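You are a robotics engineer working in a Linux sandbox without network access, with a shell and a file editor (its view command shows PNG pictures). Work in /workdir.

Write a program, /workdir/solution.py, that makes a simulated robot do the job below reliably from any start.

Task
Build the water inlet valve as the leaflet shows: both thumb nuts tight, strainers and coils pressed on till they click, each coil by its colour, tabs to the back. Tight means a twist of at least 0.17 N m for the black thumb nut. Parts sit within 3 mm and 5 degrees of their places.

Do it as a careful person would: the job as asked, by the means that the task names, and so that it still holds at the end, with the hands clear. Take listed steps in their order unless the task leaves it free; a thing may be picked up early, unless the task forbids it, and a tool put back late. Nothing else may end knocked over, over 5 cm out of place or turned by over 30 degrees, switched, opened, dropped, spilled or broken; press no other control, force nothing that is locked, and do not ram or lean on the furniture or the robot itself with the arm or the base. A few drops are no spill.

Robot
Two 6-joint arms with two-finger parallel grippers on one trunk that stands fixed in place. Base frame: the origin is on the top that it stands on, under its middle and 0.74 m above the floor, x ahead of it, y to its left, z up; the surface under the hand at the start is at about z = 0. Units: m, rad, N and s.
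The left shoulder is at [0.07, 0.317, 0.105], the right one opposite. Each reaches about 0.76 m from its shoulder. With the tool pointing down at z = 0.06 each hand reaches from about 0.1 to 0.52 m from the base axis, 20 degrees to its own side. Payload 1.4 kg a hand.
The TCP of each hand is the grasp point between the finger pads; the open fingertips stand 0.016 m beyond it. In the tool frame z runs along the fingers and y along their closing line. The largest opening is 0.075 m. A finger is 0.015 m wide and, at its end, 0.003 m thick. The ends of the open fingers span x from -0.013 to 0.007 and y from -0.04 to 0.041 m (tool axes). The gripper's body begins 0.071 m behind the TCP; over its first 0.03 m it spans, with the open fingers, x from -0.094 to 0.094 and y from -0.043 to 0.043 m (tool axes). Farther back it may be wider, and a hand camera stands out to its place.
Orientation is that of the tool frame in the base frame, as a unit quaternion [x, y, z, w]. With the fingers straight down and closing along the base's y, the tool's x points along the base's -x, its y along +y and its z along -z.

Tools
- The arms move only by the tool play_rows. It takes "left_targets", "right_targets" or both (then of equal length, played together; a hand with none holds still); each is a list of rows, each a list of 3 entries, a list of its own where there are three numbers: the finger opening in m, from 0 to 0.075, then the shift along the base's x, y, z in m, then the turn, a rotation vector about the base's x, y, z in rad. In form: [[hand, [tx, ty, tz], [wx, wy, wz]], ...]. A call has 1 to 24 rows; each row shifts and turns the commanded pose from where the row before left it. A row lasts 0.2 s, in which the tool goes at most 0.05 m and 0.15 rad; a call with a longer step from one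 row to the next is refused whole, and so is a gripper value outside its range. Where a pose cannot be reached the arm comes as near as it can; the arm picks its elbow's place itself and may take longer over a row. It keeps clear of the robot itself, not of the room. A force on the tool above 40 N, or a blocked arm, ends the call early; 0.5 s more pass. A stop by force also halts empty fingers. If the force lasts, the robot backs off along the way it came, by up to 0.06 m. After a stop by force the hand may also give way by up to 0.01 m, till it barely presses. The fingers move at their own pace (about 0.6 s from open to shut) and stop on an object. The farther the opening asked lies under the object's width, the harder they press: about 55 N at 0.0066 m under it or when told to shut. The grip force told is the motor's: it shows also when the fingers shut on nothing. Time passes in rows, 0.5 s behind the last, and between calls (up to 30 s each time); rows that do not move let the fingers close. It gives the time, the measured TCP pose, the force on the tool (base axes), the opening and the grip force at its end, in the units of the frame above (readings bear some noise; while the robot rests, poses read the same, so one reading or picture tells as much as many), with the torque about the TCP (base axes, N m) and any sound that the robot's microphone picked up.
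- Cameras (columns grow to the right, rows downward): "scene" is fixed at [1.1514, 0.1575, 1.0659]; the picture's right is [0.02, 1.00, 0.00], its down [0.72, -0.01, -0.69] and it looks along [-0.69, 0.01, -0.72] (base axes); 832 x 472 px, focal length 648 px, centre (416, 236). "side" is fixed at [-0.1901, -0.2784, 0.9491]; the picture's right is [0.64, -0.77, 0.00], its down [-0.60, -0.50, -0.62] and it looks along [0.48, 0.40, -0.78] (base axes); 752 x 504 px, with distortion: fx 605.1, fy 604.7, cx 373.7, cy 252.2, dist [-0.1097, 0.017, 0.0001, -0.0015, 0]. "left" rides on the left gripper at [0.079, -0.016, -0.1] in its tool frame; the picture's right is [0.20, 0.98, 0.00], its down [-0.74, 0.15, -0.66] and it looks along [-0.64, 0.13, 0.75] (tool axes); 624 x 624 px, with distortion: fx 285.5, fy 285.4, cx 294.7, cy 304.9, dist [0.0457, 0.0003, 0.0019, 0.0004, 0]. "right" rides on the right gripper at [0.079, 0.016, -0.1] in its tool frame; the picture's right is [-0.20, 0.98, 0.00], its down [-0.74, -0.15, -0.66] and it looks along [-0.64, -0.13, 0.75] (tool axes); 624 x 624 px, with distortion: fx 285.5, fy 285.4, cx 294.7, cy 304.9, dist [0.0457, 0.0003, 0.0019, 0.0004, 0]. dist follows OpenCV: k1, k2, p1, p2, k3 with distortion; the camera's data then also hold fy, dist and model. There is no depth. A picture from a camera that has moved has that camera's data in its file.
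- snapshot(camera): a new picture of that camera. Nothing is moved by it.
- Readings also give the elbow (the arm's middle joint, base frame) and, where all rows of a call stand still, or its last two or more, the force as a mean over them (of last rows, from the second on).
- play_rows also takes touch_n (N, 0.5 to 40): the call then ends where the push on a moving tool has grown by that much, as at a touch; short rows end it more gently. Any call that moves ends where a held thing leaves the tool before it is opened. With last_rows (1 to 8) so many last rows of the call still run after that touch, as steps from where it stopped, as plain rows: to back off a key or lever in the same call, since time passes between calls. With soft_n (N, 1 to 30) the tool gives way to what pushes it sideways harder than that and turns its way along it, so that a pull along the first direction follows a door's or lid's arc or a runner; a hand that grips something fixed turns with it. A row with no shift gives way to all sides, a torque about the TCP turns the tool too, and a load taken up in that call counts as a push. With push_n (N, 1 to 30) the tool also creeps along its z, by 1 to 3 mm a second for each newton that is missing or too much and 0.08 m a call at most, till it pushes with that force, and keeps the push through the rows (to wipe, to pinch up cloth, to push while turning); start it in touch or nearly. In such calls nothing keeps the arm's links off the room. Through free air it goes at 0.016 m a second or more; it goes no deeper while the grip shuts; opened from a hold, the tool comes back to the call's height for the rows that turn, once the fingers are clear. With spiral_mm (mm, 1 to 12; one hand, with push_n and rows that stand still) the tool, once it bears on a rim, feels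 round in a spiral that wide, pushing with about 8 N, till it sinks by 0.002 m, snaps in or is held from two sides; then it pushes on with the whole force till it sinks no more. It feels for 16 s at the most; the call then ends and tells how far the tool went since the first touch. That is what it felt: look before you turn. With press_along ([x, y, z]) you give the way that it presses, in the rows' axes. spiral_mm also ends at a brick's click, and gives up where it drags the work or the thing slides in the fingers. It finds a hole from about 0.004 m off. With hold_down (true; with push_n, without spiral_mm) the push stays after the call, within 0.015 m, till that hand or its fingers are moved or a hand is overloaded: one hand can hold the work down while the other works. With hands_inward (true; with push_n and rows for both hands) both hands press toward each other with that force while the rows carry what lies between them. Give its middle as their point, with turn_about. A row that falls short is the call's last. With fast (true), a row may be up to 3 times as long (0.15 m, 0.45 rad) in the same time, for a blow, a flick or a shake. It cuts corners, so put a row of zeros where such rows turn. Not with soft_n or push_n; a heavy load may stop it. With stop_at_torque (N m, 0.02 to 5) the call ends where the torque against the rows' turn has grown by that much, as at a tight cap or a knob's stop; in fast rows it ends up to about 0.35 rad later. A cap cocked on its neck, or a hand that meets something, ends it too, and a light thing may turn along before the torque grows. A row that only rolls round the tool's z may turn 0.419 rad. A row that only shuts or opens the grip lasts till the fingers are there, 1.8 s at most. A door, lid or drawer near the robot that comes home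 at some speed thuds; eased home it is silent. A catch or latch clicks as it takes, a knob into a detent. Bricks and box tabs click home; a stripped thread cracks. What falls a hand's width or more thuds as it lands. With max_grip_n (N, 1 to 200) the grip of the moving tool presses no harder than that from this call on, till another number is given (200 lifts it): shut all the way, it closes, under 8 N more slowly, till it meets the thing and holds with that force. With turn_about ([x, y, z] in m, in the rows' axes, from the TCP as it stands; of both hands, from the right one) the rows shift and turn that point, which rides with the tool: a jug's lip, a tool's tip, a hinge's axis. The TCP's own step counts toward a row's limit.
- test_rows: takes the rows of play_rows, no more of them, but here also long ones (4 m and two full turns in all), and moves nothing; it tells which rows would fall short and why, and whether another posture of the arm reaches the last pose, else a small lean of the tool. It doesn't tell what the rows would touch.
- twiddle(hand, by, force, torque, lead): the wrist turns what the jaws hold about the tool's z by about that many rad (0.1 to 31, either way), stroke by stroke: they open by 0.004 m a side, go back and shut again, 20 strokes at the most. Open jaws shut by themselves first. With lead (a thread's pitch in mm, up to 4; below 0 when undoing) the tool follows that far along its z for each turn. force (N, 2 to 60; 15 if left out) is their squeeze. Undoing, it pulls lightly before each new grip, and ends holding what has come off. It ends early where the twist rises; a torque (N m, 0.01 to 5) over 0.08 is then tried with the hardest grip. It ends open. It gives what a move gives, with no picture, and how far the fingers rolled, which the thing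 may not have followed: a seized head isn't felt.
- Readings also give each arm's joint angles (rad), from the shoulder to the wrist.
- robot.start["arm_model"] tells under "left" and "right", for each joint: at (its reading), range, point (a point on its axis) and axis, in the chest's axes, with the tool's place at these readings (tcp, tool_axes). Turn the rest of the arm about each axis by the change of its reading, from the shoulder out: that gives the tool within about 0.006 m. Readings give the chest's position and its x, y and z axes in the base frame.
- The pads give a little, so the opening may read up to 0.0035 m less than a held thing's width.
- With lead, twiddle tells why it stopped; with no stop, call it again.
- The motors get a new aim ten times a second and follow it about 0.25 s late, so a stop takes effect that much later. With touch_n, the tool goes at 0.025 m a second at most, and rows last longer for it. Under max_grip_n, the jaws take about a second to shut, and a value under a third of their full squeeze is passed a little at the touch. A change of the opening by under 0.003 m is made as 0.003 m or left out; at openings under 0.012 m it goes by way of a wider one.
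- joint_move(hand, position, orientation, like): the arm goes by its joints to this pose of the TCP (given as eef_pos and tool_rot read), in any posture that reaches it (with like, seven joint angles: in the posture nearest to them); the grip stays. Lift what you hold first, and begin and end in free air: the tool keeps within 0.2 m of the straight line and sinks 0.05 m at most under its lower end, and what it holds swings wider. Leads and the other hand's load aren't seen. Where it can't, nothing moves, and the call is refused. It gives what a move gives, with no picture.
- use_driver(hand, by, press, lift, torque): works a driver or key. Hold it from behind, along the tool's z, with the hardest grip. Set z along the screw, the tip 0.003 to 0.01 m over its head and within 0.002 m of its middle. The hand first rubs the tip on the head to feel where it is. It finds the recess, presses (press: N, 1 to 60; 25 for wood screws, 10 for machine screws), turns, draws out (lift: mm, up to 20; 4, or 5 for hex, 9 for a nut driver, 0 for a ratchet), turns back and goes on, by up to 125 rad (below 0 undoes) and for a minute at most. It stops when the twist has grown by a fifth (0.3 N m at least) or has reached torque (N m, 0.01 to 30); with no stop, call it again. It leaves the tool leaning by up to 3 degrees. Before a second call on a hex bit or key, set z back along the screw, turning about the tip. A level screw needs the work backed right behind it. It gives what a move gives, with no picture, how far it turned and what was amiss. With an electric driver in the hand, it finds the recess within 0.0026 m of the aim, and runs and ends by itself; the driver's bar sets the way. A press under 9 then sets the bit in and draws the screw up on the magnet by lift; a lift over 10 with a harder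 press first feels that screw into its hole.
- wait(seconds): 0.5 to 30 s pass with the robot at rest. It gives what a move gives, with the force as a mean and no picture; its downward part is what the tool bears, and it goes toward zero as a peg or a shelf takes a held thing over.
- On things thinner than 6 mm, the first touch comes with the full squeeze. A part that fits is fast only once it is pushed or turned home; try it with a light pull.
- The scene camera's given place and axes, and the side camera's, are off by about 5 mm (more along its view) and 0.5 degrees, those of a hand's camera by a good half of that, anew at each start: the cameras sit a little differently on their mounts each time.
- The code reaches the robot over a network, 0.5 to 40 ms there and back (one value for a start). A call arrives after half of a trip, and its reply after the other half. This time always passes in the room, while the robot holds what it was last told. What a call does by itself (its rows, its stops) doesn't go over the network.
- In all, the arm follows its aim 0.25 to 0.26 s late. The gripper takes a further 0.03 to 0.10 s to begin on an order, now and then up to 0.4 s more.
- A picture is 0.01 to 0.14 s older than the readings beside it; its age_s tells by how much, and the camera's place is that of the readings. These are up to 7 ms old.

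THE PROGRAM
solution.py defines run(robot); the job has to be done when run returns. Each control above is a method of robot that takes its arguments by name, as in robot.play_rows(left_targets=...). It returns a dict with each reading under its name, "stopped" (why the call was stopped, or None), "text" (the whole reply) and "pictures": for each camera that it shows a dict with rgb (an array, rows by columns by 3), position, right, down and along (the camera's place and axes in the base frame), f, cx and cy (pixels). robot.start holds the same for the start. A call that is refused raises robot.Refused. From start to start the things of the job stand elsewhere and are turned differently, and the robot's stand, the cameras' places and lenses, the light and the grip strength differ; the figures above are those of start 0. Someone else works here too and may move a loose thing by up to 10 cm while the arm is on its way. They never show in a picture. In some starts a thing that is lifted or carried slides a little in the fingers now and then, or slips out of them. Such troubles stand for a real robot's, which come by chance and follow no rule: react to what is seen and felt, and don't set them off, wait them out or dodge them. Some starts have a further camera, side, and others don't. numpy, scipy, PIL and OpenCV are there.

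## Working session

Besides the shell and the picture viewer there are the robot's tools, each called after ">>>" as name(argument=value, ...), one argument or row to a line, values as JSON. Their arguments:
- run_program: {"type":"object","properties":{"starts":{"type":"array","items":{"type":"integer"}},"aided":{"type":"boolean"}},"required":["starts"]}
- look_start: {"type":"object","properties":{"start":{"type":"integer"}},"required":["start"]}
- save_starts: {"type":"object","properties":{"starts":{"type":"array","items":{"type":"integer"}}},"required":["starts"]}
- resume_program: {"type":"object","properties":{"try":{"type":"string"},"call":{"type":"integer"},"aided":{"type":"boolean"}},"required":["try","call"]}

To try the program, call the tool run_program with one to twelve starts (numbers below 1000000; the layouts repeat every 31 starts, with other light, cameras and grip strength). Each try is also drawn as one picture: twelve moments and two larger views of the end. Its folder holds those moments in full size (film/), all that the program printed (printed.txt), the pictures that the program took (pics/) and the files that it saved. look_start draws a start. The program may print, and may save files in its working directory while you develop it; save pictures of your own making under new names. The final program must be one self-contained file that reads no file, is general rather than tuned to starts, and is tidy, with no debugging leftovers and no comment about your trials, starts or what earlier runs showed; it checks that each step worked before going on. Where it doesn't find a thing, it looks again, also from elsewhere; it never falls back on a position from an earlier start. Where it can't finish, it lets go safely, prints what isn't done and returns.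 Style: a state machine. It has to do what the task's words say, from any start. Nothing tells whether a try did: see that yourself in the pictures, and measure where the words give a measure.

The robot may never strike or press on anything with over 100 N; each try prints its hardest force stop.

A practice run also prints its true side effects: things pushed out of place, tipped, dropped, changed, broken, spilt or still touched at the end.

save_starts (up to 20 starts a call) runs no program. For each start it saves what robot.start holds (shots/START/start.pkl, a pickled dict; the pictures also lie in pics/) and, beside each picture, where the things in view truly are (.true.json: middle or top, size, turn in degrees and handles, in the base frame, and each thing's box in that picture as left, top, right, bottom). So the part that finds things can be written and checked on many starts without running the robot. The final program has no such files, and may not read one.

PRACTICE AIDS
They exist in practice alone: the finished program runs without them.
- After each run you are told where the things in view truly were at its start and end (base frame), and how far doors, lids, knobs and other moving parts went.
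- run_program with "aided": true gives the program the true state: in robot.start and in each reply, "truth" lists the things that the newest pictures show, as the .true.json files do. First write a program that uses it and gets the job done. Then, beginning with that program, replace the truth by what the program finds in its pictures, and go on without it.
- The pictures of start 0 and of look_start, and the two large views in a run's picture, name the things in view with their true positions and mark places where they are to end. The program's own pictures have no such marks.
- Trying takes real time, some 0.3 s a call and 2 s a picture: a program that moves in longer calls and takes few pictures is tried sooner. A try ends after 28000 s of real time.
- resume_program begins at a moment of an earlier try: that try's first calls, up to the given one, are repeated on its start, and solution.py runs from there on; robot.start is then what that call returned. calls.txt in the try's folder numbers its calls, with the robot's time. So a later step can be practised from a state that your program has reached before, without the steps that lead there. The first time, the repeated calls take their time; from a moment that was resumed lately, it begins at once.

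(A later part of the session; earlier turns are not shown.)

```bash
cd /workdir && cat src/g_hands.py
```

```text
# ----------------------------------------------------------------------------------- handling

LOOK = 22 * MM  # how far above a part's top the fingertips wait while the camera looks at it

# Twists in N m as they are read, which is with up to 0.15 N m of the joints' friction.  The lesser
# one counts where the pads slip on the knurl before the other is reached.
AMPLE_TWIST, LEAST_TWIST = 0.45, 0.34


@dataclass
class Grasp:
    """How an arm takes a part: the tool's heading against the part, and its lean.  Where the tool
    has to stand aside, along the closing line, one finger draws the part in as they shut."""
    arm: Arm
    kind: Kind
    heading: float
    lean: float = 0.0
    aside: float = 0.0
    spare: float = 20 * MM  # how much wider than the part the fingers open
    cost: float = 0.0

    @property
    def opening(self):
        return self.kind.width + self.spare + 2 * abs(self.aside)

    def tool(self, lower=0.0):
        """The tool's pose in the part's frame."""
        R = pointing_down(self.heading, self.lean)
        height = self.kind.tips - lower + 4 * MM + 3 * MM * abs(self.lean)
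        return pose(R, UP * height - R[:, 2] * (TIP - 4 * MM) + R[:, 1] * self.aside)


class Planner:
    """Chooses grasps, wrist turns and places that the arms can reach with the fingers clear."""

    LEANS = (0, -0.23, 0.23, -0.46, 0.46, -0.69)

    def __init__(self, bench):
        self.bench = bench

    def cost(self, arm, tool, gap, but=None, rise=0.012):
        """How awkward a tool pose is; None if it can't be had, also when raised by rise."""
        q = arm.joints_for(tool)
        if q is None or arm.chain.margin(q) < 0.07:
            return None
        q = arm.joints_for(shifted(tool, UP * rise), q)
        if q is None or arm.chain.margin(q) < 0.04:
            return None
        room = self.bench.clearance(apply(tool, finger_points(gap)), but)
        if room < 1.0 * MM:
            return None
        return 0.15 * abs(q[5]) + 3 * max(0.0, 0.25 - arm.chain.margin(q)) + max(0.0, 9 - room / MM) / 4

    def feasible(self, arm, tool, gap, rise=0.03):
        """Asks the robot whether it gets there and has some room to correct, without meeting itself."""
        self.bench.make_room(arm)
        try:
            goal, outward = arm.reaching(tool), arm.outward(tool[:3, 3])
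            room = [arm.reaching(shifted(tool, 7 * MM * way), goal)
                    for way in (-outward, np.cross(UP, outward), -UP, -np.cross(UP, outward))]
            way = arm.route(arm.q, arm.reaching(shifted(tool, UP * rise), goal), Bench.TRAVEL)
            return arm.allows(way[::-2][::-1] + [goal] + room, gap)
        except Setback:
            return False

    def can_take(self, grasp, T):
        return self.feasible(grasp.arm, T @ grasp.tool(), grasp.opening)

    def picks(self, arm, part, leans=(0,)):
        """The grasps of a part by an arm, the best first."""
        kind, grasps = part.kind, []
        if apart(arm.base, part.position) > 0.55:
            return grasps
        cramped = len(leans) > 1 and kind is not PLATE and apart(arm.base, part.position) < 0.14
        for heading in ALL_ROUND if kind.grips is None else kind.grips:
            outward = np.sign(np.sin(arm.azimuth(part.position) - yaw_of(part.pose) - heading))
            tried = sum(g.arm is arm and abs(np.sin(g.heading - heading)) < 0.6 for g in part.spurned)
            askew = 0 if kind.grips is None else abs(np.sin(2 * heading))
            for lean, off_centre, spare in product(leans, range(1 + cramped), (20 * MM, 11 * MM)):
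                grasp = Grasp(arm, kind, heading, lean, off_centre * outward * (OPEN - kind.width - spare) / 2, spare)
                cost = self.cost(arm, part.upright @ grasp.tool(), grasp.opening, part)
                if cost is not None:
                    grasp.cost = cost + 2 * abs(lean) + off_centre + 2 * (spare < 15 * MM) + 0.4 * askew + 3 * tried
                    grasps.append(grasp)
        return sorted(grasps, key=lambda grasp: grasp.cost)

    def fitting(self, grasp, seat):
        """The least awkward turn for a part so held to go into its seat: (cost, turn), or None."""
        kind, options = grasp.kind, []
        for turn in ALL_ROUND if kind.turns is None else kind.turns:
            tool = self.bench.valve @ seat.pose(turn, kind.seated + kind.slide) @ grasp.tool()
            cost = self.cost(grasp.arm, tool, kind.width + 5 * MM, rise=kind.mouths[0] - kind.seated + 2 * MM)
            if cost is not None:
                options.append((cost + 0.3 * abs(np.cos(turn + grasp.heading)), turn, tool))
        return next(((cost, turn) for cost, turn, tool in sorted(options, key=lambda option: option[0])
                     if self.feasible(grasp.arm, tool, kind.width)), None)

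    def fittings(self, seat):
        """For each heading of the builder's tool on a part that can go into the seat: (cost, turn)."""
        kind, builder = seat.kind, self.bench.builder
        if kind.grips is None:
            best = self.fitting(Grasp(builder, kind, 0.0), seat)
            return {heading: (best[0], best[1] - heading) for heading in ALL_ROUND if best}
        found = {heading: self.fitting(Grasp(builder, kind, heading), seat) for heading in kind.grips}
        return {heading: best for heading, best in found.items() if best}

    def direct(self, part, fittings):
        """The builder's best upright grasp that leads straight into the seat, or None."""
        grasps = [grasp for grasp in self.picks(self.bench.builder, part) if grasp.heading in fittings]
        grasps.sort(key=lambda grasp: grasp.cost + fittings[grasp.heading][0])
        return next((grasp for grasp in grasps if self.can_take(grasp, part.upright)), None)

    def any_grasp(self, part):
        """The best grasp by either arm, leaning if it has to."""
        grasps = [grasp for arm in self.bench.arms for grasp in self.picks(arm, part, self.LEANS)]
        grasps.sort(key=lambda grasp: grasp.cost)
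        return next((grasp for grasp in grasps if self.can_take(grasp, part.upright)), None)

    def free_places(self, kind, but=None):
        """Poses on the bare table where a part has room round it, those between the arms first."""
        bench = self.bench
        length = kind.span + 0.014
        footprint = np.mgrid[-length:length + MM:length / 6, 0:1, 0.008:1].reshape(3, -1).T
        spots = np.mgrid[0.11:0.42:0.02, -0.3:0.301:0.02, 0:1].reshape(3, -1).T
        strain = lambda spot: (sum(max(0.0, apart(spot, arm.base) - 0.3) for arm in bench.arms)
                               + max(0.0, 0.17 - apart(spot, (0, 0))))
        for room in (0.045, 0.03):
            for spot in sorted(spots, key=strain):
                if (bench.on_tray(spot) or not 0.17 < apart(spot, bench.builder.base) < 0.43
                        or any(apart(spot, other) < 0.05 for other in bench.blocked)):
                    continue
                places = [standing(spot, yaw) for yaw in ALL_ROUND]
                places = [T for T in places if bench.clearance(apply(T, footprint), but) > room]
                if places:
                    yield places

    def staging(self, grasp, part, fittings):
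        """Where the part, so held, is best put down for the builder to take it into its seat."""
        kind = grasp.kind
        for places in self.free_places(kind, part):
            options = []
            for T in places:
                cost = self.cost(grasp.arm, T @ grasp.tool(), kind.width + 20 * MM, part)
                if cost is None:
                    continue
                next_grasps = [] if kind.grips is None else self.picks(self.bench.builder, Part(kind, T))
                onward = [g.cost + fittings[g.heading][0] for g in next_grasps if g.heading in fittings]
                if onward or kind.grips is None:
                    options.append((cost + min(onward, default=0.0), T))
            for _, T in sorted(options, key=lambda option: option[0])[:4]:
                if self.can_take(grasp, T) and self.direct(Part(kind, T), fittings):
                    return T
        return None


class Hand:
    """An arm at work on one part."""

    def __init__(self, bench, grasp):
        self.bench, self.grasp, self.arm, self.kind = bench, grasp, grasp.arm, grasp.kind
        self.held = None   # the part's pose in the tool's frame
        self.grip_gap = 0.0

    # Taking.

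    def locate(self, view, guess, reach):
        """A loose part's pose as this view shows it, or None."""
        round_part, shape = self.kind.grips is None, self.bench.in_context(self.kind.shape, guess)
        turns = (0,) if round_part else (-4, 0, 4) if self.kind is PLATE else range(0, 360, 10)
        guess = snap(view, shape, [stepped(guess, [0, 0, t * DEG, 0, 0, 0]) for t in turns], reach)
        doubt = [0.7 * DEG, 0.7 * DEG, 1e-4 if round_part else 10 * DEG, 5 * MM, 5 * MM, 3 * MM]
        found = fit(view, shape, guess, doubt, widths=(3, 3, 2, 2, 1.5, 1, 1))
        return found.pose if found.quality > 0.5 else None

    def grasp_pose(self, part):
        """The fingertips reach past the plate's lower face where that is off the table."""
        return part.upright @ self.grasp.tool(3 * MM if self.kind is PLATE and part.position[2] > 10 * MM else 0)

    def approach(self, part):
        """Brings the open fingers round the part; tells whether it is still turned as was planned for."""
        arm, kind, yaw = self.arm, self.kind, yaw_of(part.pose)
        arm.opening = self.grasp.opening
        rise = UP * (kind.top - kind.tips + LOOK)
        self.bench.travel(arm, arm.reaching(shifted(self.grasp_pose(part), rise)))
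        self.look_at(part, 22)
        if abs(wrap(yaw_of(part.pose) - yaw)) > 20 * DEG:
            return False
        above = shifted(self.grasp_pose(part), UP * 3 * MM)
        if not (arm.line(shifted(above, 0.6 * rise)) and arm.line(above, still=2)):
            raise Setback("the fingers were stopped on their way down")
        self.look_at(part, 8)
        return True

    def look_at(self, part, reach):
        seen = self.locate(self.bench.picture(self.arm), part.pose, reach)
        if seen is None:
            raise Setback(f"the {self.kind.name} is no longer where it was")
        part.pose = seen

    def take(self, part):
        arm, goal = self.arm, self.grasp_pose(part)
        arm.settle(goal, across=1.0 * MM, upward=0.7 * MM, turn=1.2 * DEG)
        error = difference(goal, arm.pose())
        if np.hypot(*error[:2]) > 3.5 * MM or abs(error[2]) > 2 * MM:
            raise Setback(f"the fingers did not get round the {self.kind.name}")
        before = arm.pose()
        arm.grip(0.0)
        if not -4.5 * MM < arm.gap - self.kind.width < 2.5 * MM:
            raise Setback(f"the fingers did not close on the {self.kind.name}")
        self.grip_gap = arm.gap
        held = inv(before) @ part.pose
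        held[1, 3] -= apply(held, self.pivot)[1]
        if self.kind is PLATE:
            held[:3, :3] = self.grasp.tool()[:3, :3].T
        self.held = held

    def lift(self, fresh=False):
        """Raises the part clear of the table or of its seat, and looks at how it is held."""
        foot = self.foot()[:3, 3]
        if self.bench.over_valve(foot):
            self.arm.rise(max(0.0, self.kind.mouths[0] + 9 * MM - foot[2]), pace=0.2)
        else:
            self.arm.rise(25 * MM)
        self.check_hold()
        self.look_in_hand(self.bench.picture(self.arm), fresh)

    @property
    def pivot(self):
        """The point of the part that lies between the fingertips."""
        return UP * min(self.kind.tips + 4 * MM, self.kind.top / 2 + self.kind.tips / 2)

    # Carrying.

    def holding(self):
        return self.held is not None and abs(self.arm.gap - self.grip_gap) < 2.5 * MM

    def check_hold(self):
        if not self.holding():
            raise Setback(f"the {self.kind.name} slipped out of the fingers")

    def foot(self):
        return self.arm.pose() @ self.held

    def carry(self, target, height):
        """Takes the part to the pose target, with its foot at least height over the table on the way."""
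        arm = self.arm
        try:
            self.bench.travel(arm, arm.reaching(target @ inv(self.held)), height + (arm.pose() - self.foot())[2, 3])
        finally:
            self.check_hold()

    def look_in_hand(self, view, fresh=False):
        """Measures how the part sits in the fingers, and hides it for what else is looked for.
        An earlier measure stands till another one is clearly better, as when the part has slid."""
        shape, guess = self.kind.shape, view.tool @ self.held
        doubt = np.array([DEG, DEG, 1e-4 if self.kind.grips is None else 3 * DEG] + [1.5 * MM] * 3)
        wide_doubt = 3 * doubt
        if self.kind is DIAPHRAGM:  # rubber gives in the grip, so its size tells little of its distance
            shape = shape.squashed(self.held[1, :3], (13 * MM - self.arm.gap) / (29 * MM))
            doubt[5] = 0.3 * MM
        measure = lambda guess, doubt: fit(view, shape, guess, doubt, self.pivot, (2, 1.5, 1, 1))
        known = fit(view, shape, guess, doubt / 30, self.pivot, (1,))
        found = best_of([measure(guess, doubt), measure(snap(view, shape, [guess], 7), doubt)])
        if found.quality < 0.55 or (found.quality > known.quality + 0.2 and not fresh):
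            pivot = apply(self.held, self.pivot)
            swung = [view.tool @ pose(rot([0, tilt * DEG, 0]), pivot) @ shifted(self.held, -pivot)
                     for tilt in range(-32, 33, 8)]
            other = best_of([measure(snap(view, shape, [T], 20), wide_doubt) for T in swung])
            found = other if other.quality > found.quality + 0.1 else found
        if fresh or found.quality > known.quality + 0.2:
            self.held = inv(view.tool) @ found.pose
        view.hide(shape.hulls(), view.tool @ self.held)

    # Putting down.

    def lower(self, target):
        """Lowers the part straight onto the pose target and a little beyond; gives how far it stops short."""
        self.arm.line(shifted(target, -UP * 1.5 * MM) @ inv(self.held), pace=0.15)
        return self.foot()[2, 3] - target[2, 3]

    def bear(self, force, q=None):
        """Presses straight down from the readings q; tells whether the arm went through with it."""
        arm = self.arm
        aim = arm.bearing(arm.q if q is None else q, force)
        return arm.play([arm.aim + (aim - arm.aim) * share for share in (1 / 3, 2 / 3, 1, 1)])

    def open(self):
        """Eases off and opens the fingers as far as there is room."""
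        arm = self.arm
        arm.play([arm.q])
        roomy = lambda gap: self.bench.clearance(apply(arm.pose(), finger_points(gap))) > 2.5 * MM
        arm.grip(next(filter(roomy, self.kind.width + np.array([20, 14, 9]) * MM), self.kind.width + 5 * MM))

    def let_go(self):
        self.open()
        self.held = None
        self.arm.anchor()
        self.arm.rise(self.kind.top - self.kind.tips + LOOK, pace=0.3)

    def set_down(self, target):
        """Puts the part on the table; gives its pose there."""
        arm = self.arm
        self.carry(shifted(target, UP * 25 * MM), 0.1)
        self.look_in_hand(self.bench.picture(arm))
        arm.line(shifted(target, UP * 8 * MM) @ inv(self.held))
        arm.settle(shifted(target, UP * 7 * MM) @ inv(self.held), 4 * MM, 3 * MM, 0.7 * DEG)
        if self.lower(shifted(target, -UP * 1.5 * MM)) > 7 * MM:
            self.bench.blocked.append(target[:3, 3])
            raise Setback(f"something is in the way of the {self.kind.name}")
        self.check_hold()
        placed = self.foot()
        self.let_go()
        return standing(placed[:3, 3], yaw_of(placed))

    # Fitting.

    def sight(self):
        """One picture tells both how the part is held and where the valve is; gives the valve's pose."""
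        self.check_hold()
        view = self.bench.picture(self.arm)
        self.look_in_hand(view)
        if tilt_of(self.grasp.tool() @ self.held) > 10 * DEG:
            raise Setback(f"the {self.kind.name} has swung in the fingers")
        return self.bench.follow_valve(view)

    def sinking(self, depth):
        """The turn of the shoulder alone that lowers the tool by depth, and the level drift it brings."""
        way = self.arm.chain.jacobian(self.arm.link + self.arm.offset)[1][:3, 1]
        angle = -depth / way[2]
        return angle, way * angle * [1, 1, 0]

    def align(self, place):
        """Holds the part over a place on the valve till a picture shows that the shoulder alone
        will lower it in; gives that place's pose."""
        for look in range(8):
            mouth = self.sight() @ place
            error = difference(self.foot(), mouth)
            landing = error[:3] + self.sinking(error[2] + MM)[1]
            miss = np.hypot(*landing[:2]) + abs(error[5]) * self.kind.span
            if (miss < (0.5 + 0.04 * look) * MM and 0.3 * MM < error[2] < 4.5 * MM
                    and np.linalg.norm(error[3:]) < 1.5 * DEG):
                break
            goal = shifted(mouth, UP * 2.5 * MM - self.sinking(3.5 * MM)[1])
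            self.arm.settle(goal @ inv(self.held), 0.3 * MM, 0.9 * MM, 0.8 * DEG,
                            0.15 * DEG if self.kind.span else 0.8 * DEG, tries=16)
            self.arm.play([self.arm.aim])
        return mouth

    def learn_from_rim(self, place):
        """A part that bears on the rim is level with it, which tells its distance from the camera."""
        rim = self.sight() @ place
        sight_line = self.held[:3, 3] - self.arm.mount[:3, 3]
        sight_line /= (self.arm.pose()[:3, :3] @ sight_line)[2]
        rise = rim[2, 3] - self.foot()[2, 3]
        if abs(rise) < 3.5 * MM:
            self.held = shifted(self.held, sight_line * rise)

    def enter(self, mouth, place):
        """Lowers the part into the mouth by the shoulder alone; tells whether it went in."""
        arm, shoulder = self.arm, np.eye(6)[1]
        start, height = arm.q + shoulder * arm.FRICTION[1], self.foot()[2, 3] - mouth[2, 3]
        for depths in (np.linspace(-height, 5 * MM, 5), (6.5 * MM, 8 * MM)):
            arm.play([start + shoulder * self.sinking(height + depth)[0] for depth in [*depths, depths[-1]]])
            if mouth[2, 3] - self.foot()[2, 3] > 3 * MM:
                return True
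        if self.kind.grips is None:
            self.learn_from_rim(place)
        arm.play([start - shoulder * (2 * arm.FRICTION[1] + self.sinking(MM)[0])] * 2)
        arm.anchor()
        return False

    def insert(self, seat, turn):
        """Takes the part through the mouths of its seat and down as far as it goes by itself."""
        kind = self.kind
        self.carry(self.bench.valve @ seat.pose(turn, kind.mouths[0] + 9 * MM), 0.1)
        mouth = None
        for height in kind.mouths:
            if mouth is not None:
                self.arm.line(shifted(mouth, UP * (height + 6 * MM - mouth[2, 3])) @ inv(self.held), 0.15, still=2)
            for scatter in (0, 0, 0.3, 0.4, 0.5, 0.7, 0.9):
                place = shifted(seat.pose(turn, height), self.bench.chance.normal(0, scatter * MM, 3) * [1, 1, 0])
                mouth = self.align(place)
                if self.enter(mouth, place):
                    break
            else:
                raise Setback(f"the {seat} does not go in")
        rest = shifted(mouth, UP * (kind.seated + kind.slide - kind.mouths[-1]))
        short = self.lower(rest)
        if kind is not DIAPHRAGM:
            self.bear(3)
            short = self.foot()[2, 3] - rest[2, 3]
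        self.check_hold()
        if short > (6 if kind.fasten == "press" else 3.5) * MM:
            raise Setback(f"the {seat} stops short")
        return rest

    def press(self):
        """Presses harder and harder till the part clicks; tells whether it did."""
        arm, clicks, q = self.arm, self.arm.clicks, self.arm.q
        for force in np.arange(9, 50, 3):
            if not self.bear(force, q) or arm.clicks > clicks or arm.force[2] > 35:
                break
        self.bear(0, q)
        return arm.clicks > clicks

    # Screwing: the tool swings about the nut's axis; swing is its turn from pointing outward, clockwise.

    def swung(self, axis, swing):
        return pose(pointing_down(self.arm.azimuth(axis) - swing), axis)

    def swing(self, axis):
        return wrap(self.arm.azimuth(axis) - heading_of(self.arm.pose()))

    def arc(self, axis, end):
        start, path = self.swing(axis), [self.arm.q]
        for swing in np.linspace(start, end, int(abs(end - start) / 0.14) + 2)[1:]:
            path.append(self.arm.reaching(self.swung(axis, swing), path[-1]))
        return path[1:]

    def swing_limit(self, axis, side):
        """How far the tool can swing to that side."""
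        arm, swing = self.arm, self.swing(axis)
        for limit in side * np.arange(1.6, side * swing, -0.2):
            path = self.arc(axis, limit + 0.15 * side)
            if min(map(arm.chain.margin, path)) > 0.03 and arm.allows(path, self.kind.width + 15 * MM):
                return limit
        return swing

    def regrip(self, axis, swing):
        arm = self.arm
        arm.play([arm.q])
        arm.grip(self.kind.width + 15 * MM)
        arm.anchor()
        arm.follow(self.arc(axis, swing))
        arm.settle(self.swung(axis, swing), 1.5 * MM, 1.5 * MM, 2 * DEG)
        arm.grip(0.0)
        self.check_hold()

    def tighten(self, axis, limit):
        """Turns on in small steps till the twist is ample; gives the greatest twist that was read."""
        arm, most = self.arm, 0.0
        for swing in np.arange(self.swing(axis), limit, 4 * DEG)[1:]:
            moved = arm.play([arm.reaching(self.swung(axis, swing), arm.q)] * 2)
            most = max(most, arm.torque[2])
            if most > AMPLE_TWIST or not moved:
                break
        return most

    def screw(self, rest):
        """Runs the nut down stroke by stroke and tightens it; tells whether it got tight."""
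        arm = self.arm
        axis = rest[:3, 3] + UP * (TIP + 5.5 * MM - self.kind.slide)
        first, last = self.swing_limit(axis, -1), self.swing_limit(axis, 1)
        turned, twists = 0.0, []
        while turned < 70 and last - first > 0.5:
            self.regrip(axis, first)
            path = self.arc(axis, last)
            if turned < 5:
                self.bear(2)
                path = [arm.bearing(q, 2) for q in path]
            ran = arm.play(path, stop_at_torque=0.1)
            turned += max(0.5, self.swing(axis) - first)
            if not ran and turned > 15:
                self.regrip(axis, max(first, min(-0.5, last - 1.2)))
                twists.append(self.tighten(axis, min(last, 0.9)))
                if twists[-1] > AMPLE_TWIST or min([0.0, *twists][-2:]) > LEAST_TWIST:
                    return True
        return False
```

```bash
cd /workdir && cat src/d_models.py src/e_search.py
```

```text
# ------------------------------------------------------------------------------------- shapes
# The valve's frame: x along the row of bowls from HOT to COLD, y toward the back, z up from the top.

BOWLS, POSTS, PORTS = (-46, 0, 46), (-88, 88), (-23, 23)
ROW, PORT_ROW = 15, -28.2


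def valve_shape():
    shape = Shape()
    shape.box(-110, 110, -54, 54, 0, 10.8)
    shape.rectangle(-109.3, 109.3, -53.7, 53.7, 10.8)
    shape.rectangle(-66.2, 66.2, -53, -42.9, 11.1)
    shape.box(-71.8, 71.8, -8, 37.8, 10.8, 32)
    shape.rectangle(-71.8, 71.8, -8, 37.8, 32)
    for x in BOWLS:
        shape.cylinder(x, ROW, 32, 43, 21.6, 14.84)
        for z, radius in ((43, 21.6), (43, 14.84), (33, 3.7)):
            shape.circle(x, ROW, z, radius)
        shape.box(x - 6, x + 6, 37, 55, 17, 29)
    for x in PORTS:
        shape.cylinder(x, PORT_ROW, 10.8, 35.2, 13.27, 8.94)
        shape.circle(x, PORT_ROW, 35.2, 13.27)
        shape.circle(x, PORT_ROW, 35.2, 8.94)
    for x in POSTS:
        shape.cylinder(x, ROW, 10.8, 51, 6)
        shape.cylinder(x, ROW, 51, 65, 2.3)
        for y in (-42, 42):
            shape.circle(np.sign(x) * 97.8, y, 11.5, 2.7)
    return shape


def tray_shape():
    """Its floor is left out of the solids, since things stand on it."""
    shape = Shape()
    shape.rectangle(-130, 130, -135, 135, 15, spacing=12)
    for side in (-1, 1):
        shape.box(126 * side - 6, 126 * side + 6, -137, 137, 0, 15)
        shape.box(-132, 132, 131 * side - 6, 131 * side + 6, 0, 15)
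    return shape


def drum(shape, z0, z1, radius, bore=0.0, wall=3):
    """Adds a cylinder on the axis with all its outlines."""
    shape.cylinder(0, 0, z0, z1, radius, bore, wall)
    shape.circle(0, 0, z0, radius)
    shape.circle(0, 0, z1, radius)


def diaphragm_shape():
    shape = Shape()
    drum(shape, 0, 3.1, 14.5, wall=0)
    shape.cylinder(0, 0, 3.1, 11.5, 6.1, wall=3)
    shape.circle(0, 0, 3.1, 6.1)
    shape.cylinder(0, 0, 11.5, 13.5, 5.5)
    shape.circle(0, 0, 13.5, 5.5)
    return shape


def tube_shape():
    shape = Shape()
    drum(shape, 0, 13.9, 14.5)
    drum(shape, 13.9, 44.4, 5.95, wall=8)
    shape.cylinder(0, 0, 44.4, 46.1, 4.5)
    shape.circle(0, 0, 46.1, 4.5)
    return shape


def plate_shape():
    shape = Shape()
    shape.box(-102, 102, -19, 19, 0, 4)
    shape.rectangle(-102, 102, -19, 19, 4)
    shape.rectangle(-102, 102, -19, 19, 0)
    for x in BOWLS + POSTS:
        shape.circle(x, 0, 4, 6.75 if x in BOWLS else 3.2)
    return shape


def nut_shape():
    shape = Shape()
    shape.cylinder(0, 0, 0, 4, 7)
    drum(shape, 4.1, 13, 12.1)
    shape.circle(0, 0, 13, 2.55)
    return shape


def strainer_shape():
    shape = Shape()
    shape.cylinder(0, 0, 0, 9.4, 8)
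    drum(shape, 9.4, 17.5, 12.35)
    shape.circle(0, 0, 17.9, 9.07)
    return shape


def coil_shape():
    """The tabs point along y."""
    shape = Shape()
    drum(shape, 0, 28.7, 15.9, wall=6)
    shape.circle(0, 0, 29, 12)
    shape.circle(0, 0, 29, 6.25)
    shape.box(-8.5, 8.5, 12, 22.5, 8.3, 25.6)
    for z in (8.3, 25.6):
        shape.line((-8.5, 22.5, z), (8.5, 22.5, z), 6)
    for side in (-1, 1):
        shape.line((8.5 * side, 22.5, 8.3), (8.5 * side, 22.5, 25.6), 4)
        for z in (8.3, 25.6):
            shape.line((8.5 * side, 14, z), (8.5 * side, 22.5, z), 3)
        shape.box(4.5 * side - 3.1, 4.5 * side + 3.1, 22.5, 31, 16.6, 17.1)
        shape.line((1.4 * side, 31, 17.1), (7.6 * side, 31, 17.1), 3)
        for x in (1.4, 7.6):
            shape.line((x * side, 22.5, 17.1), (x * side, 31, 17.1), 3)
    return shape


# The gripper, in the tool's frame.  Each cut across a finger: z, back x, front x, thickness.
FINGER_CUTS = np.array([(15.6, -4.8, 6.4, 2.5), (2.4, -16.5, 6.8, 4.5), (-12.8, -27.5, 7.2, 6.9),
                        (-27.4, -37.3, 7.5, 12.7), (-53.6, -55.0, 8.2, 23.0)])
TIP, OPEN = 15.6 * MM, 75 * MM


def finger_cut(cut, gap, side):
    z, back, front, thickness = cut
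    return np.array([(x, side * (gap / MM / 2 + t), z) for x in (back, front) for t in (0, thickness)]) * MM


def gripper_hulls(gap):
    """Convex bodies that cover what a hand camera shows of its own gripper."""
    hulls = [np.vstack([finger_cut(a, gap, side), finger_cut(b, gap, side)])
             for side in (-1, 1) for a, b in zip(FINGER_CUTS, FINGER_CUTS[1:])]
    return hulls + [np.array(np.meshgrid((-90, 8), (-75, 75), (-110, -59))).reshape(3, -1).T * MM]


def finger_points(gap):
    """Points on the fingers' skin, for keeping them clear of things."""
    points = []
    for z in np.r_[np.arange(15.6, -30, -4), -38, -46, -53.6]:
        back, front, thickness = (np.interp(-z, -FINGER_CUTS[:, 0], FINGER_CUTS[:, k]) for k in (1, 2, 3))
        points += [(x, side * (gap / MM / 2 + t), z) for side in (-1, 1) for t in (0, thickness)
                   for x in np.linspace(back, front, int((front - back) / 6) + 2)]
    return np.array(points) * MM


def finger_shape(gap):
    """The fingers' edges that the hand camera shows clearly."""
    shape = Shape()
    inner = [(5.37, 0, 15.63), (-4.82, 0, 15.58), (-16.55, 0, 2.43), (-37.31, 0, -27.4)]
    outer = [(5.37, 0, 15.63), (6.41, 2.42, 15.55), (7.21, 6.86, -12.76), (8.17, 22.96, -53.57)]
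    for side in (-1, 1):
        for corners, counts in ((inner, (6, 12, 12)), (outer, (2, 14, 16))):
            corners = [(x, side * (gap / MM / 2 + t), z) for x, t, z in corners]
            for a, b, count in zip(corners, corners[1:], counts):
                shape.line(a, b, count)
    return shape


@dataclass(eq=False)
class Kind:
    """What there is to know about handling one kind of part."""
    name: str
    shape: Shape
    width: float         # between the fingers
    tips: float          # height of the fingertips over the part's foot while it is held
    top: float           # the part's height
    mouths: tuple        # heights of its foot over the table where it has to be in line to go on
    seated: float        # and where it is home
    grips: tuple = None  # headings of the tool against the part; any, if it is round
    turns: tuple = None  # turns of the part against the valve that are right; any, if it is round
    fasten: str = "lay"  # "lay", "press" or "screw"
    slide: float = 0.0   # the last bit of the way, which it slides by itself or is screwed
    span: float = 0.0    # from its middle to its farthest hole

    def __post_init__(self):
        for length in ("width", "tips", "top", "mouths", "seated", "slide", "span"):
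            setattr(self, length, np.multiply(getattr(self, length), MM))


ALL_ROUND = np.arange(24) * 15 * DEG
COIL_GRIPS = tuple((middle + aside) * DEG for middle in (-90, 90) for aside in (0, -15, 15, -28, 28))

DIAPHRAGM = Kind("diaphragm", diaphragm_shape(), 12.5, 6.0, 13.5, (43,), 33, slide=4.0)
TUBE = Kind("guide tube", tube_shape(), 12, 24, 46, (43,), 37)
PLATE = Kind("clamp plate", plate_shape(), 38, 0.5, 4, (83, 65), 51, (0, np.pi), (0, np.pi), span=88)
NUT = Kind("thumb nut", nut_shape(), 24.5, 4.5, 13, (65,), 55, fasten="screw", slide=4.0)
STRAINER = Kind("strainer", strainer_shape(), 24.5, 12.3, 18, (35.2,), 25.8, fasten="press")
RED, WHITE, BLUE = COILS = [Kind(colour + " coil", coil_shape(), 32, 14.5, 29, (83,), 55, COIL_GRIPS, (0,), "press")
                            for colour in ("red", "white", "blue")]
KINDS = [DIAPHRAGM, TUBE, PLATE, NUT, STRAINER] + COILS
VALVE, TRAY = valve_shape(), tray_shape()
TRAY_FLOOR = 4 * MM

# The leaflet's steps in their order: which part goes where.
LEAFLET = ([(DIAPHRAGM, x, ROW) for x in BOWLS] + [(TUBE, x, ROW) for x in BOWLS] + [(PLATE, 0, ROW)]
           + [(NUT, x, ROW) for x in POSTS] + [(STRAINER, x, PORT_ROW) for x in PORTS]
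           + [(coil, x, ROW) for coil, x in zip(COILS, BOWLS)])




# ------------------------------------------------------------------------------ finding things

TABLE = np.array([[-0.02, -0.76], [0.465, 0.76]])  # where things may stand; the leaflet is beyond it


class Overhead:
    """A view's edges, redrawn as from straight above with a pixel to the millimetre."""

    LEVEL, HALF = 15 * MM, 300

    def __init__(self, view):
        self.view, self.eye = view, view.camera[:3, 3]
        grid = np.mgrid[-self.HALF:self.HALF, -self.HALF:self.HALF, 0:1][..., 0].transpose(1, 2, 0) * MM
        points = grid + [*self.eye[:2], self.LEVEL]
        pixels = view.project(points)
        seen = view.sees(pixels) & ((points - self.eye) @ view.camera[:3, 2] > 0.05)
        seen = cv2.erode(seen.astype(np.float32), np.ones((3, 3)))
        maps = [edges * seen for edges in edge_maps(view.sample(pixels), 0.9)] + [seen]
        self.maps = [np.rint(255 * image).astype(np.uint8) for image in maps]

    def layer(self, height, corner, size, cell):
        """The edge maps, and last what is seen at all, on a level grid at that height."""
        gain = (self.eye[2] - self.LEVEL) / (self.eye[2] - height) / MM
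        row, column = (corner - self.eye[:2]) * gain + self.HALF
        warp = np.array([[cell * gain, 0, column], [0, cell * gain, row]])
        spread = np.ones((2 * int(cell / MM / 1.5) + 1,) * 2)
        return np.array([cv2.warpAffine(cv2.dilate(image, spread), warp, (int(size[1]), int(size[0])),
                                        flags=cv2.INTER_LINEAR | cv2.WARP_INVERSE_MAP)
                         for image in self.maps], np.float32) / 255


def seek(overheads, shape, yaws, cell, floor=0.0, least=0.0, count=12):
    """Where the edges that a shape shows from above lie best on those seen: (score, pose), the best first."""
    shown = ~shape.hides(shape.points, UP)
    points, tangents = shape.points[shown], shape.tangents[shown]
    eyes = np.array([overhead.eye[:2] for overhead in overheads])
    corner = np.maximum(eyes.min(0) - 0.27, TABLE[0])
    rows, columns = size = ((np.minimum(eyes.max(0) + 0.27, TABLE[1]) - corner) / cell).astype(int)
    pad = int(np.linalg.norm(points[:, :2], axis=1).max() / cell) + 2
    heights = np.round(points[:, 2] / cell) * cell
    layers = {}
    for height in set(heights):
        total = sum(overhead.layer(height + floor, corner - pad * cell, size + 2 * pad, cell) for overhead in overheads)
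        layers[height] = total[:8] / np.maximum(total[8], 1)
    best, best_yaw = np.zeros((2, rows, columns), np.float32)
    for yaw in yaws:
        vote, turn = np.zeros_like(best), rot(UP * yaw).T
        steps = np.rint((points @ turn)[:, :2] / cell).astype(int) + pad
        for (i, j), k, height in zip(steps, direction_bins((tangents @ turn)[:, :2] * [1, -1]), heights):
            vote += layers[height][k, i:i + rows, j:j + columns]
        best_yaw[vote > best] = yaw
        best = np.maximum(best, vote)
    best, found = best / len(points), []
    while len(found) < count and best.max() > least:
        i, j = np.unravel_index(best.argmax(), best.shape)
        found.append((best[i, j], standing([*(corner + cell * np.array([i, j])), floor], float(best_yaw[i, j]))))
        cv2.circle(best, (int(j), int(i)), max(pad, int(0.02 / cell)), 0, -1)
    return found


def overheads(views):
    return [Overhead(view) for view in views]


def find_valve(views, bench):
    """Where the valve stands, as far as a camera that may point a little aside can tell."""
    candidates = [(score, guess, overhead.view) for overhead in overheads(views)
                  for score, guess in seek([overhead], bench.assembly(), np.arange(72) * 5 * DEG, 4 * MM, count=1)]
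    for _, guess, view in sorted(candidates, key=lambda candidate: -candidate[0])[:3]:
        if bench.lock_valve(view, guess) is not None:
            return guess
    raise Setback("the valve is not to be seen")


def find_trays(views, bench):
    rim = np.array([(x, y, 0) for x in np.arange(-0.12, 0.121, 0.02) for y in np.arange(-0.12, 0.121, 0.02)])
    found = seek(overheads(views), TRAY, np.arange(90) * 2 * DEG, 2.5 * MM, least=0.15, count=6)
    return [T for _, T in found if not any(bench.over_valve(point) for point in apply(T, rim))][:2]


def ring_colour(view, shape, T, height, radius):
    """The colour of a level circle, given in millimetres, on a shape."""
    points = np.c_[radius * np.cos(ALL_ROUND), radius * np.sin(ALL_ROUND), height + 0 * ALL_ROUND] * MM
    pixels = view.project(apply(T, points))
    shown = view.sees(pixels) & ~shape.hides(points, apply(inv(T), view.camera[:3, 3]))
    return np.median(view.sample(pixels[None])[0][shown], 0) + 1 if shown.any() else np.full(3, np.nan)


def recognise(view, kind, T):
    """Which kind of part the colours tell of, where the outline of that kind was found; or None."""
    colour = lambda height, radius: ring_colour(view, kind.shape, T, height, radius)
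    grey = lambda rgb: np.ptp(rgb) < 0.25 * rgb.max()
    if kind is DIAPHRAGM:
        right = colour(13.5, 2.5).min() > 1.9 * colour(3.1, 11).max()
    elif kind is TUBE:
        collar = colour(13.9, 11)
        right = grey(collar) and collar.mean() > 0.7 * colour(0, 23).mean()
    elif kind is NUT:
        head = colour(13, 7.5)
        right = grey(head) and head.mean() < 0.8 * colour(0, 23).mean()
    elif kind is STRAINER:
        red, green, blue = colour(17.5, 10.8)
        right = green > red + 25 and green > blue + 12
    elif kind in COILS:
        red, green, blue = band = colour(28.7, 14)
        if not colour(29, 2.5).mean() < 0.65 * colour(29, 9).mean():
            return None
        return RED if red > blue + 35 else BLUE if blue > red + 45 else WHITE if band.mean() > colour(0, 26).mean() else None
    else:
        holes = [[ring_colour(view, kind.shape, stepped(T, [0, 0, 0, x * MM, 0, 0]), 4, radius).mean()
                  for radius in (2, 11)] for x in BOWLS]
        right = sum(hole < 0.85 * face for hole, face in holes) >= 2
    return kind if right else None


def identify(view, kind, guess):
    """A part of that shape near the guess: (how well it is seen, its kind, its pose), or None."""
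    turns = ALL_ROUND if kind in COILS else (0,)
    guess = snap(view, kind.shape, [stepped(guess, [0, 0, turn, 0, 0, 0]) for turn in turns], 8 if kind is PLATE else 3)
    doubt = [0.7 * DEG, 0.7 * DEG, 1e-4 if kind.grips is None else 10 * DEG, 3 * MM, 3 * MM, 2 * MM]
    found = fit(view, kind.shape, guess, doubt, widths=(3, 2, 1.5, 1, 1) if kind is PLATE else (2, 1.5, 1, 1))
    kind = recognise(view, kind, found.pose) if found.quality > 0.55 else None
    if kind is None:
        return None
    corners = apply(found.pose, np.vstack(kind.shape.hulls()))
    around = np.vstack([corners, 2 * found.pose[:3, 3] * [1, 1, 0] + corners * [-1, -1, 1]])
    slant = apart(view.camera[:3, 3], found.pose[:3, 3]) / view.camera[2, 3]
    return found.quality + 0.8 * (view.sees(view.project(around)).mean() - 1) - 0.1 * slant, kind, found.pose


def find_parts(views, bench):
    """The upright loose parts that the views show."""
    tops = overheads(views)
    plates = [(PLATE, guess) for floor in (2 * MM, 16 * MM)
              for _, guess in seek(tops, PLATE.shape, np.arange(90) * 2 * DEG, 2 * MM, floor, 0.22, 3)]
    sightings = []
    for top in tops:
        guesses = [(kind, guess) for kind in (DIAPHRAGM, TUBE, NUT, STRAINER, RED)
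                   for _, guess in seek([top], kind.shape, [0], MM, 3 * MM, 0.16)]
        sightings += [identify(top.view, kind, guess) for kind, guess in guesses + plates
                      if not bench.over_valve(guess[:3, 3], 5 * MM)]
    parts = []
    for merit, kind, T in sorted(filter(None, sightings), key=lambda sighting: -sighting[0]):
        if (merit > 0.45 and bench.lacks(kind, parts)
                and all(part.kind.shape.distance(apply(inv(part.pose), [T[:3, 3]]))[0] > 10 * MM for part in parts)):
            parts.append(Part(kind, T))
    return parts
```

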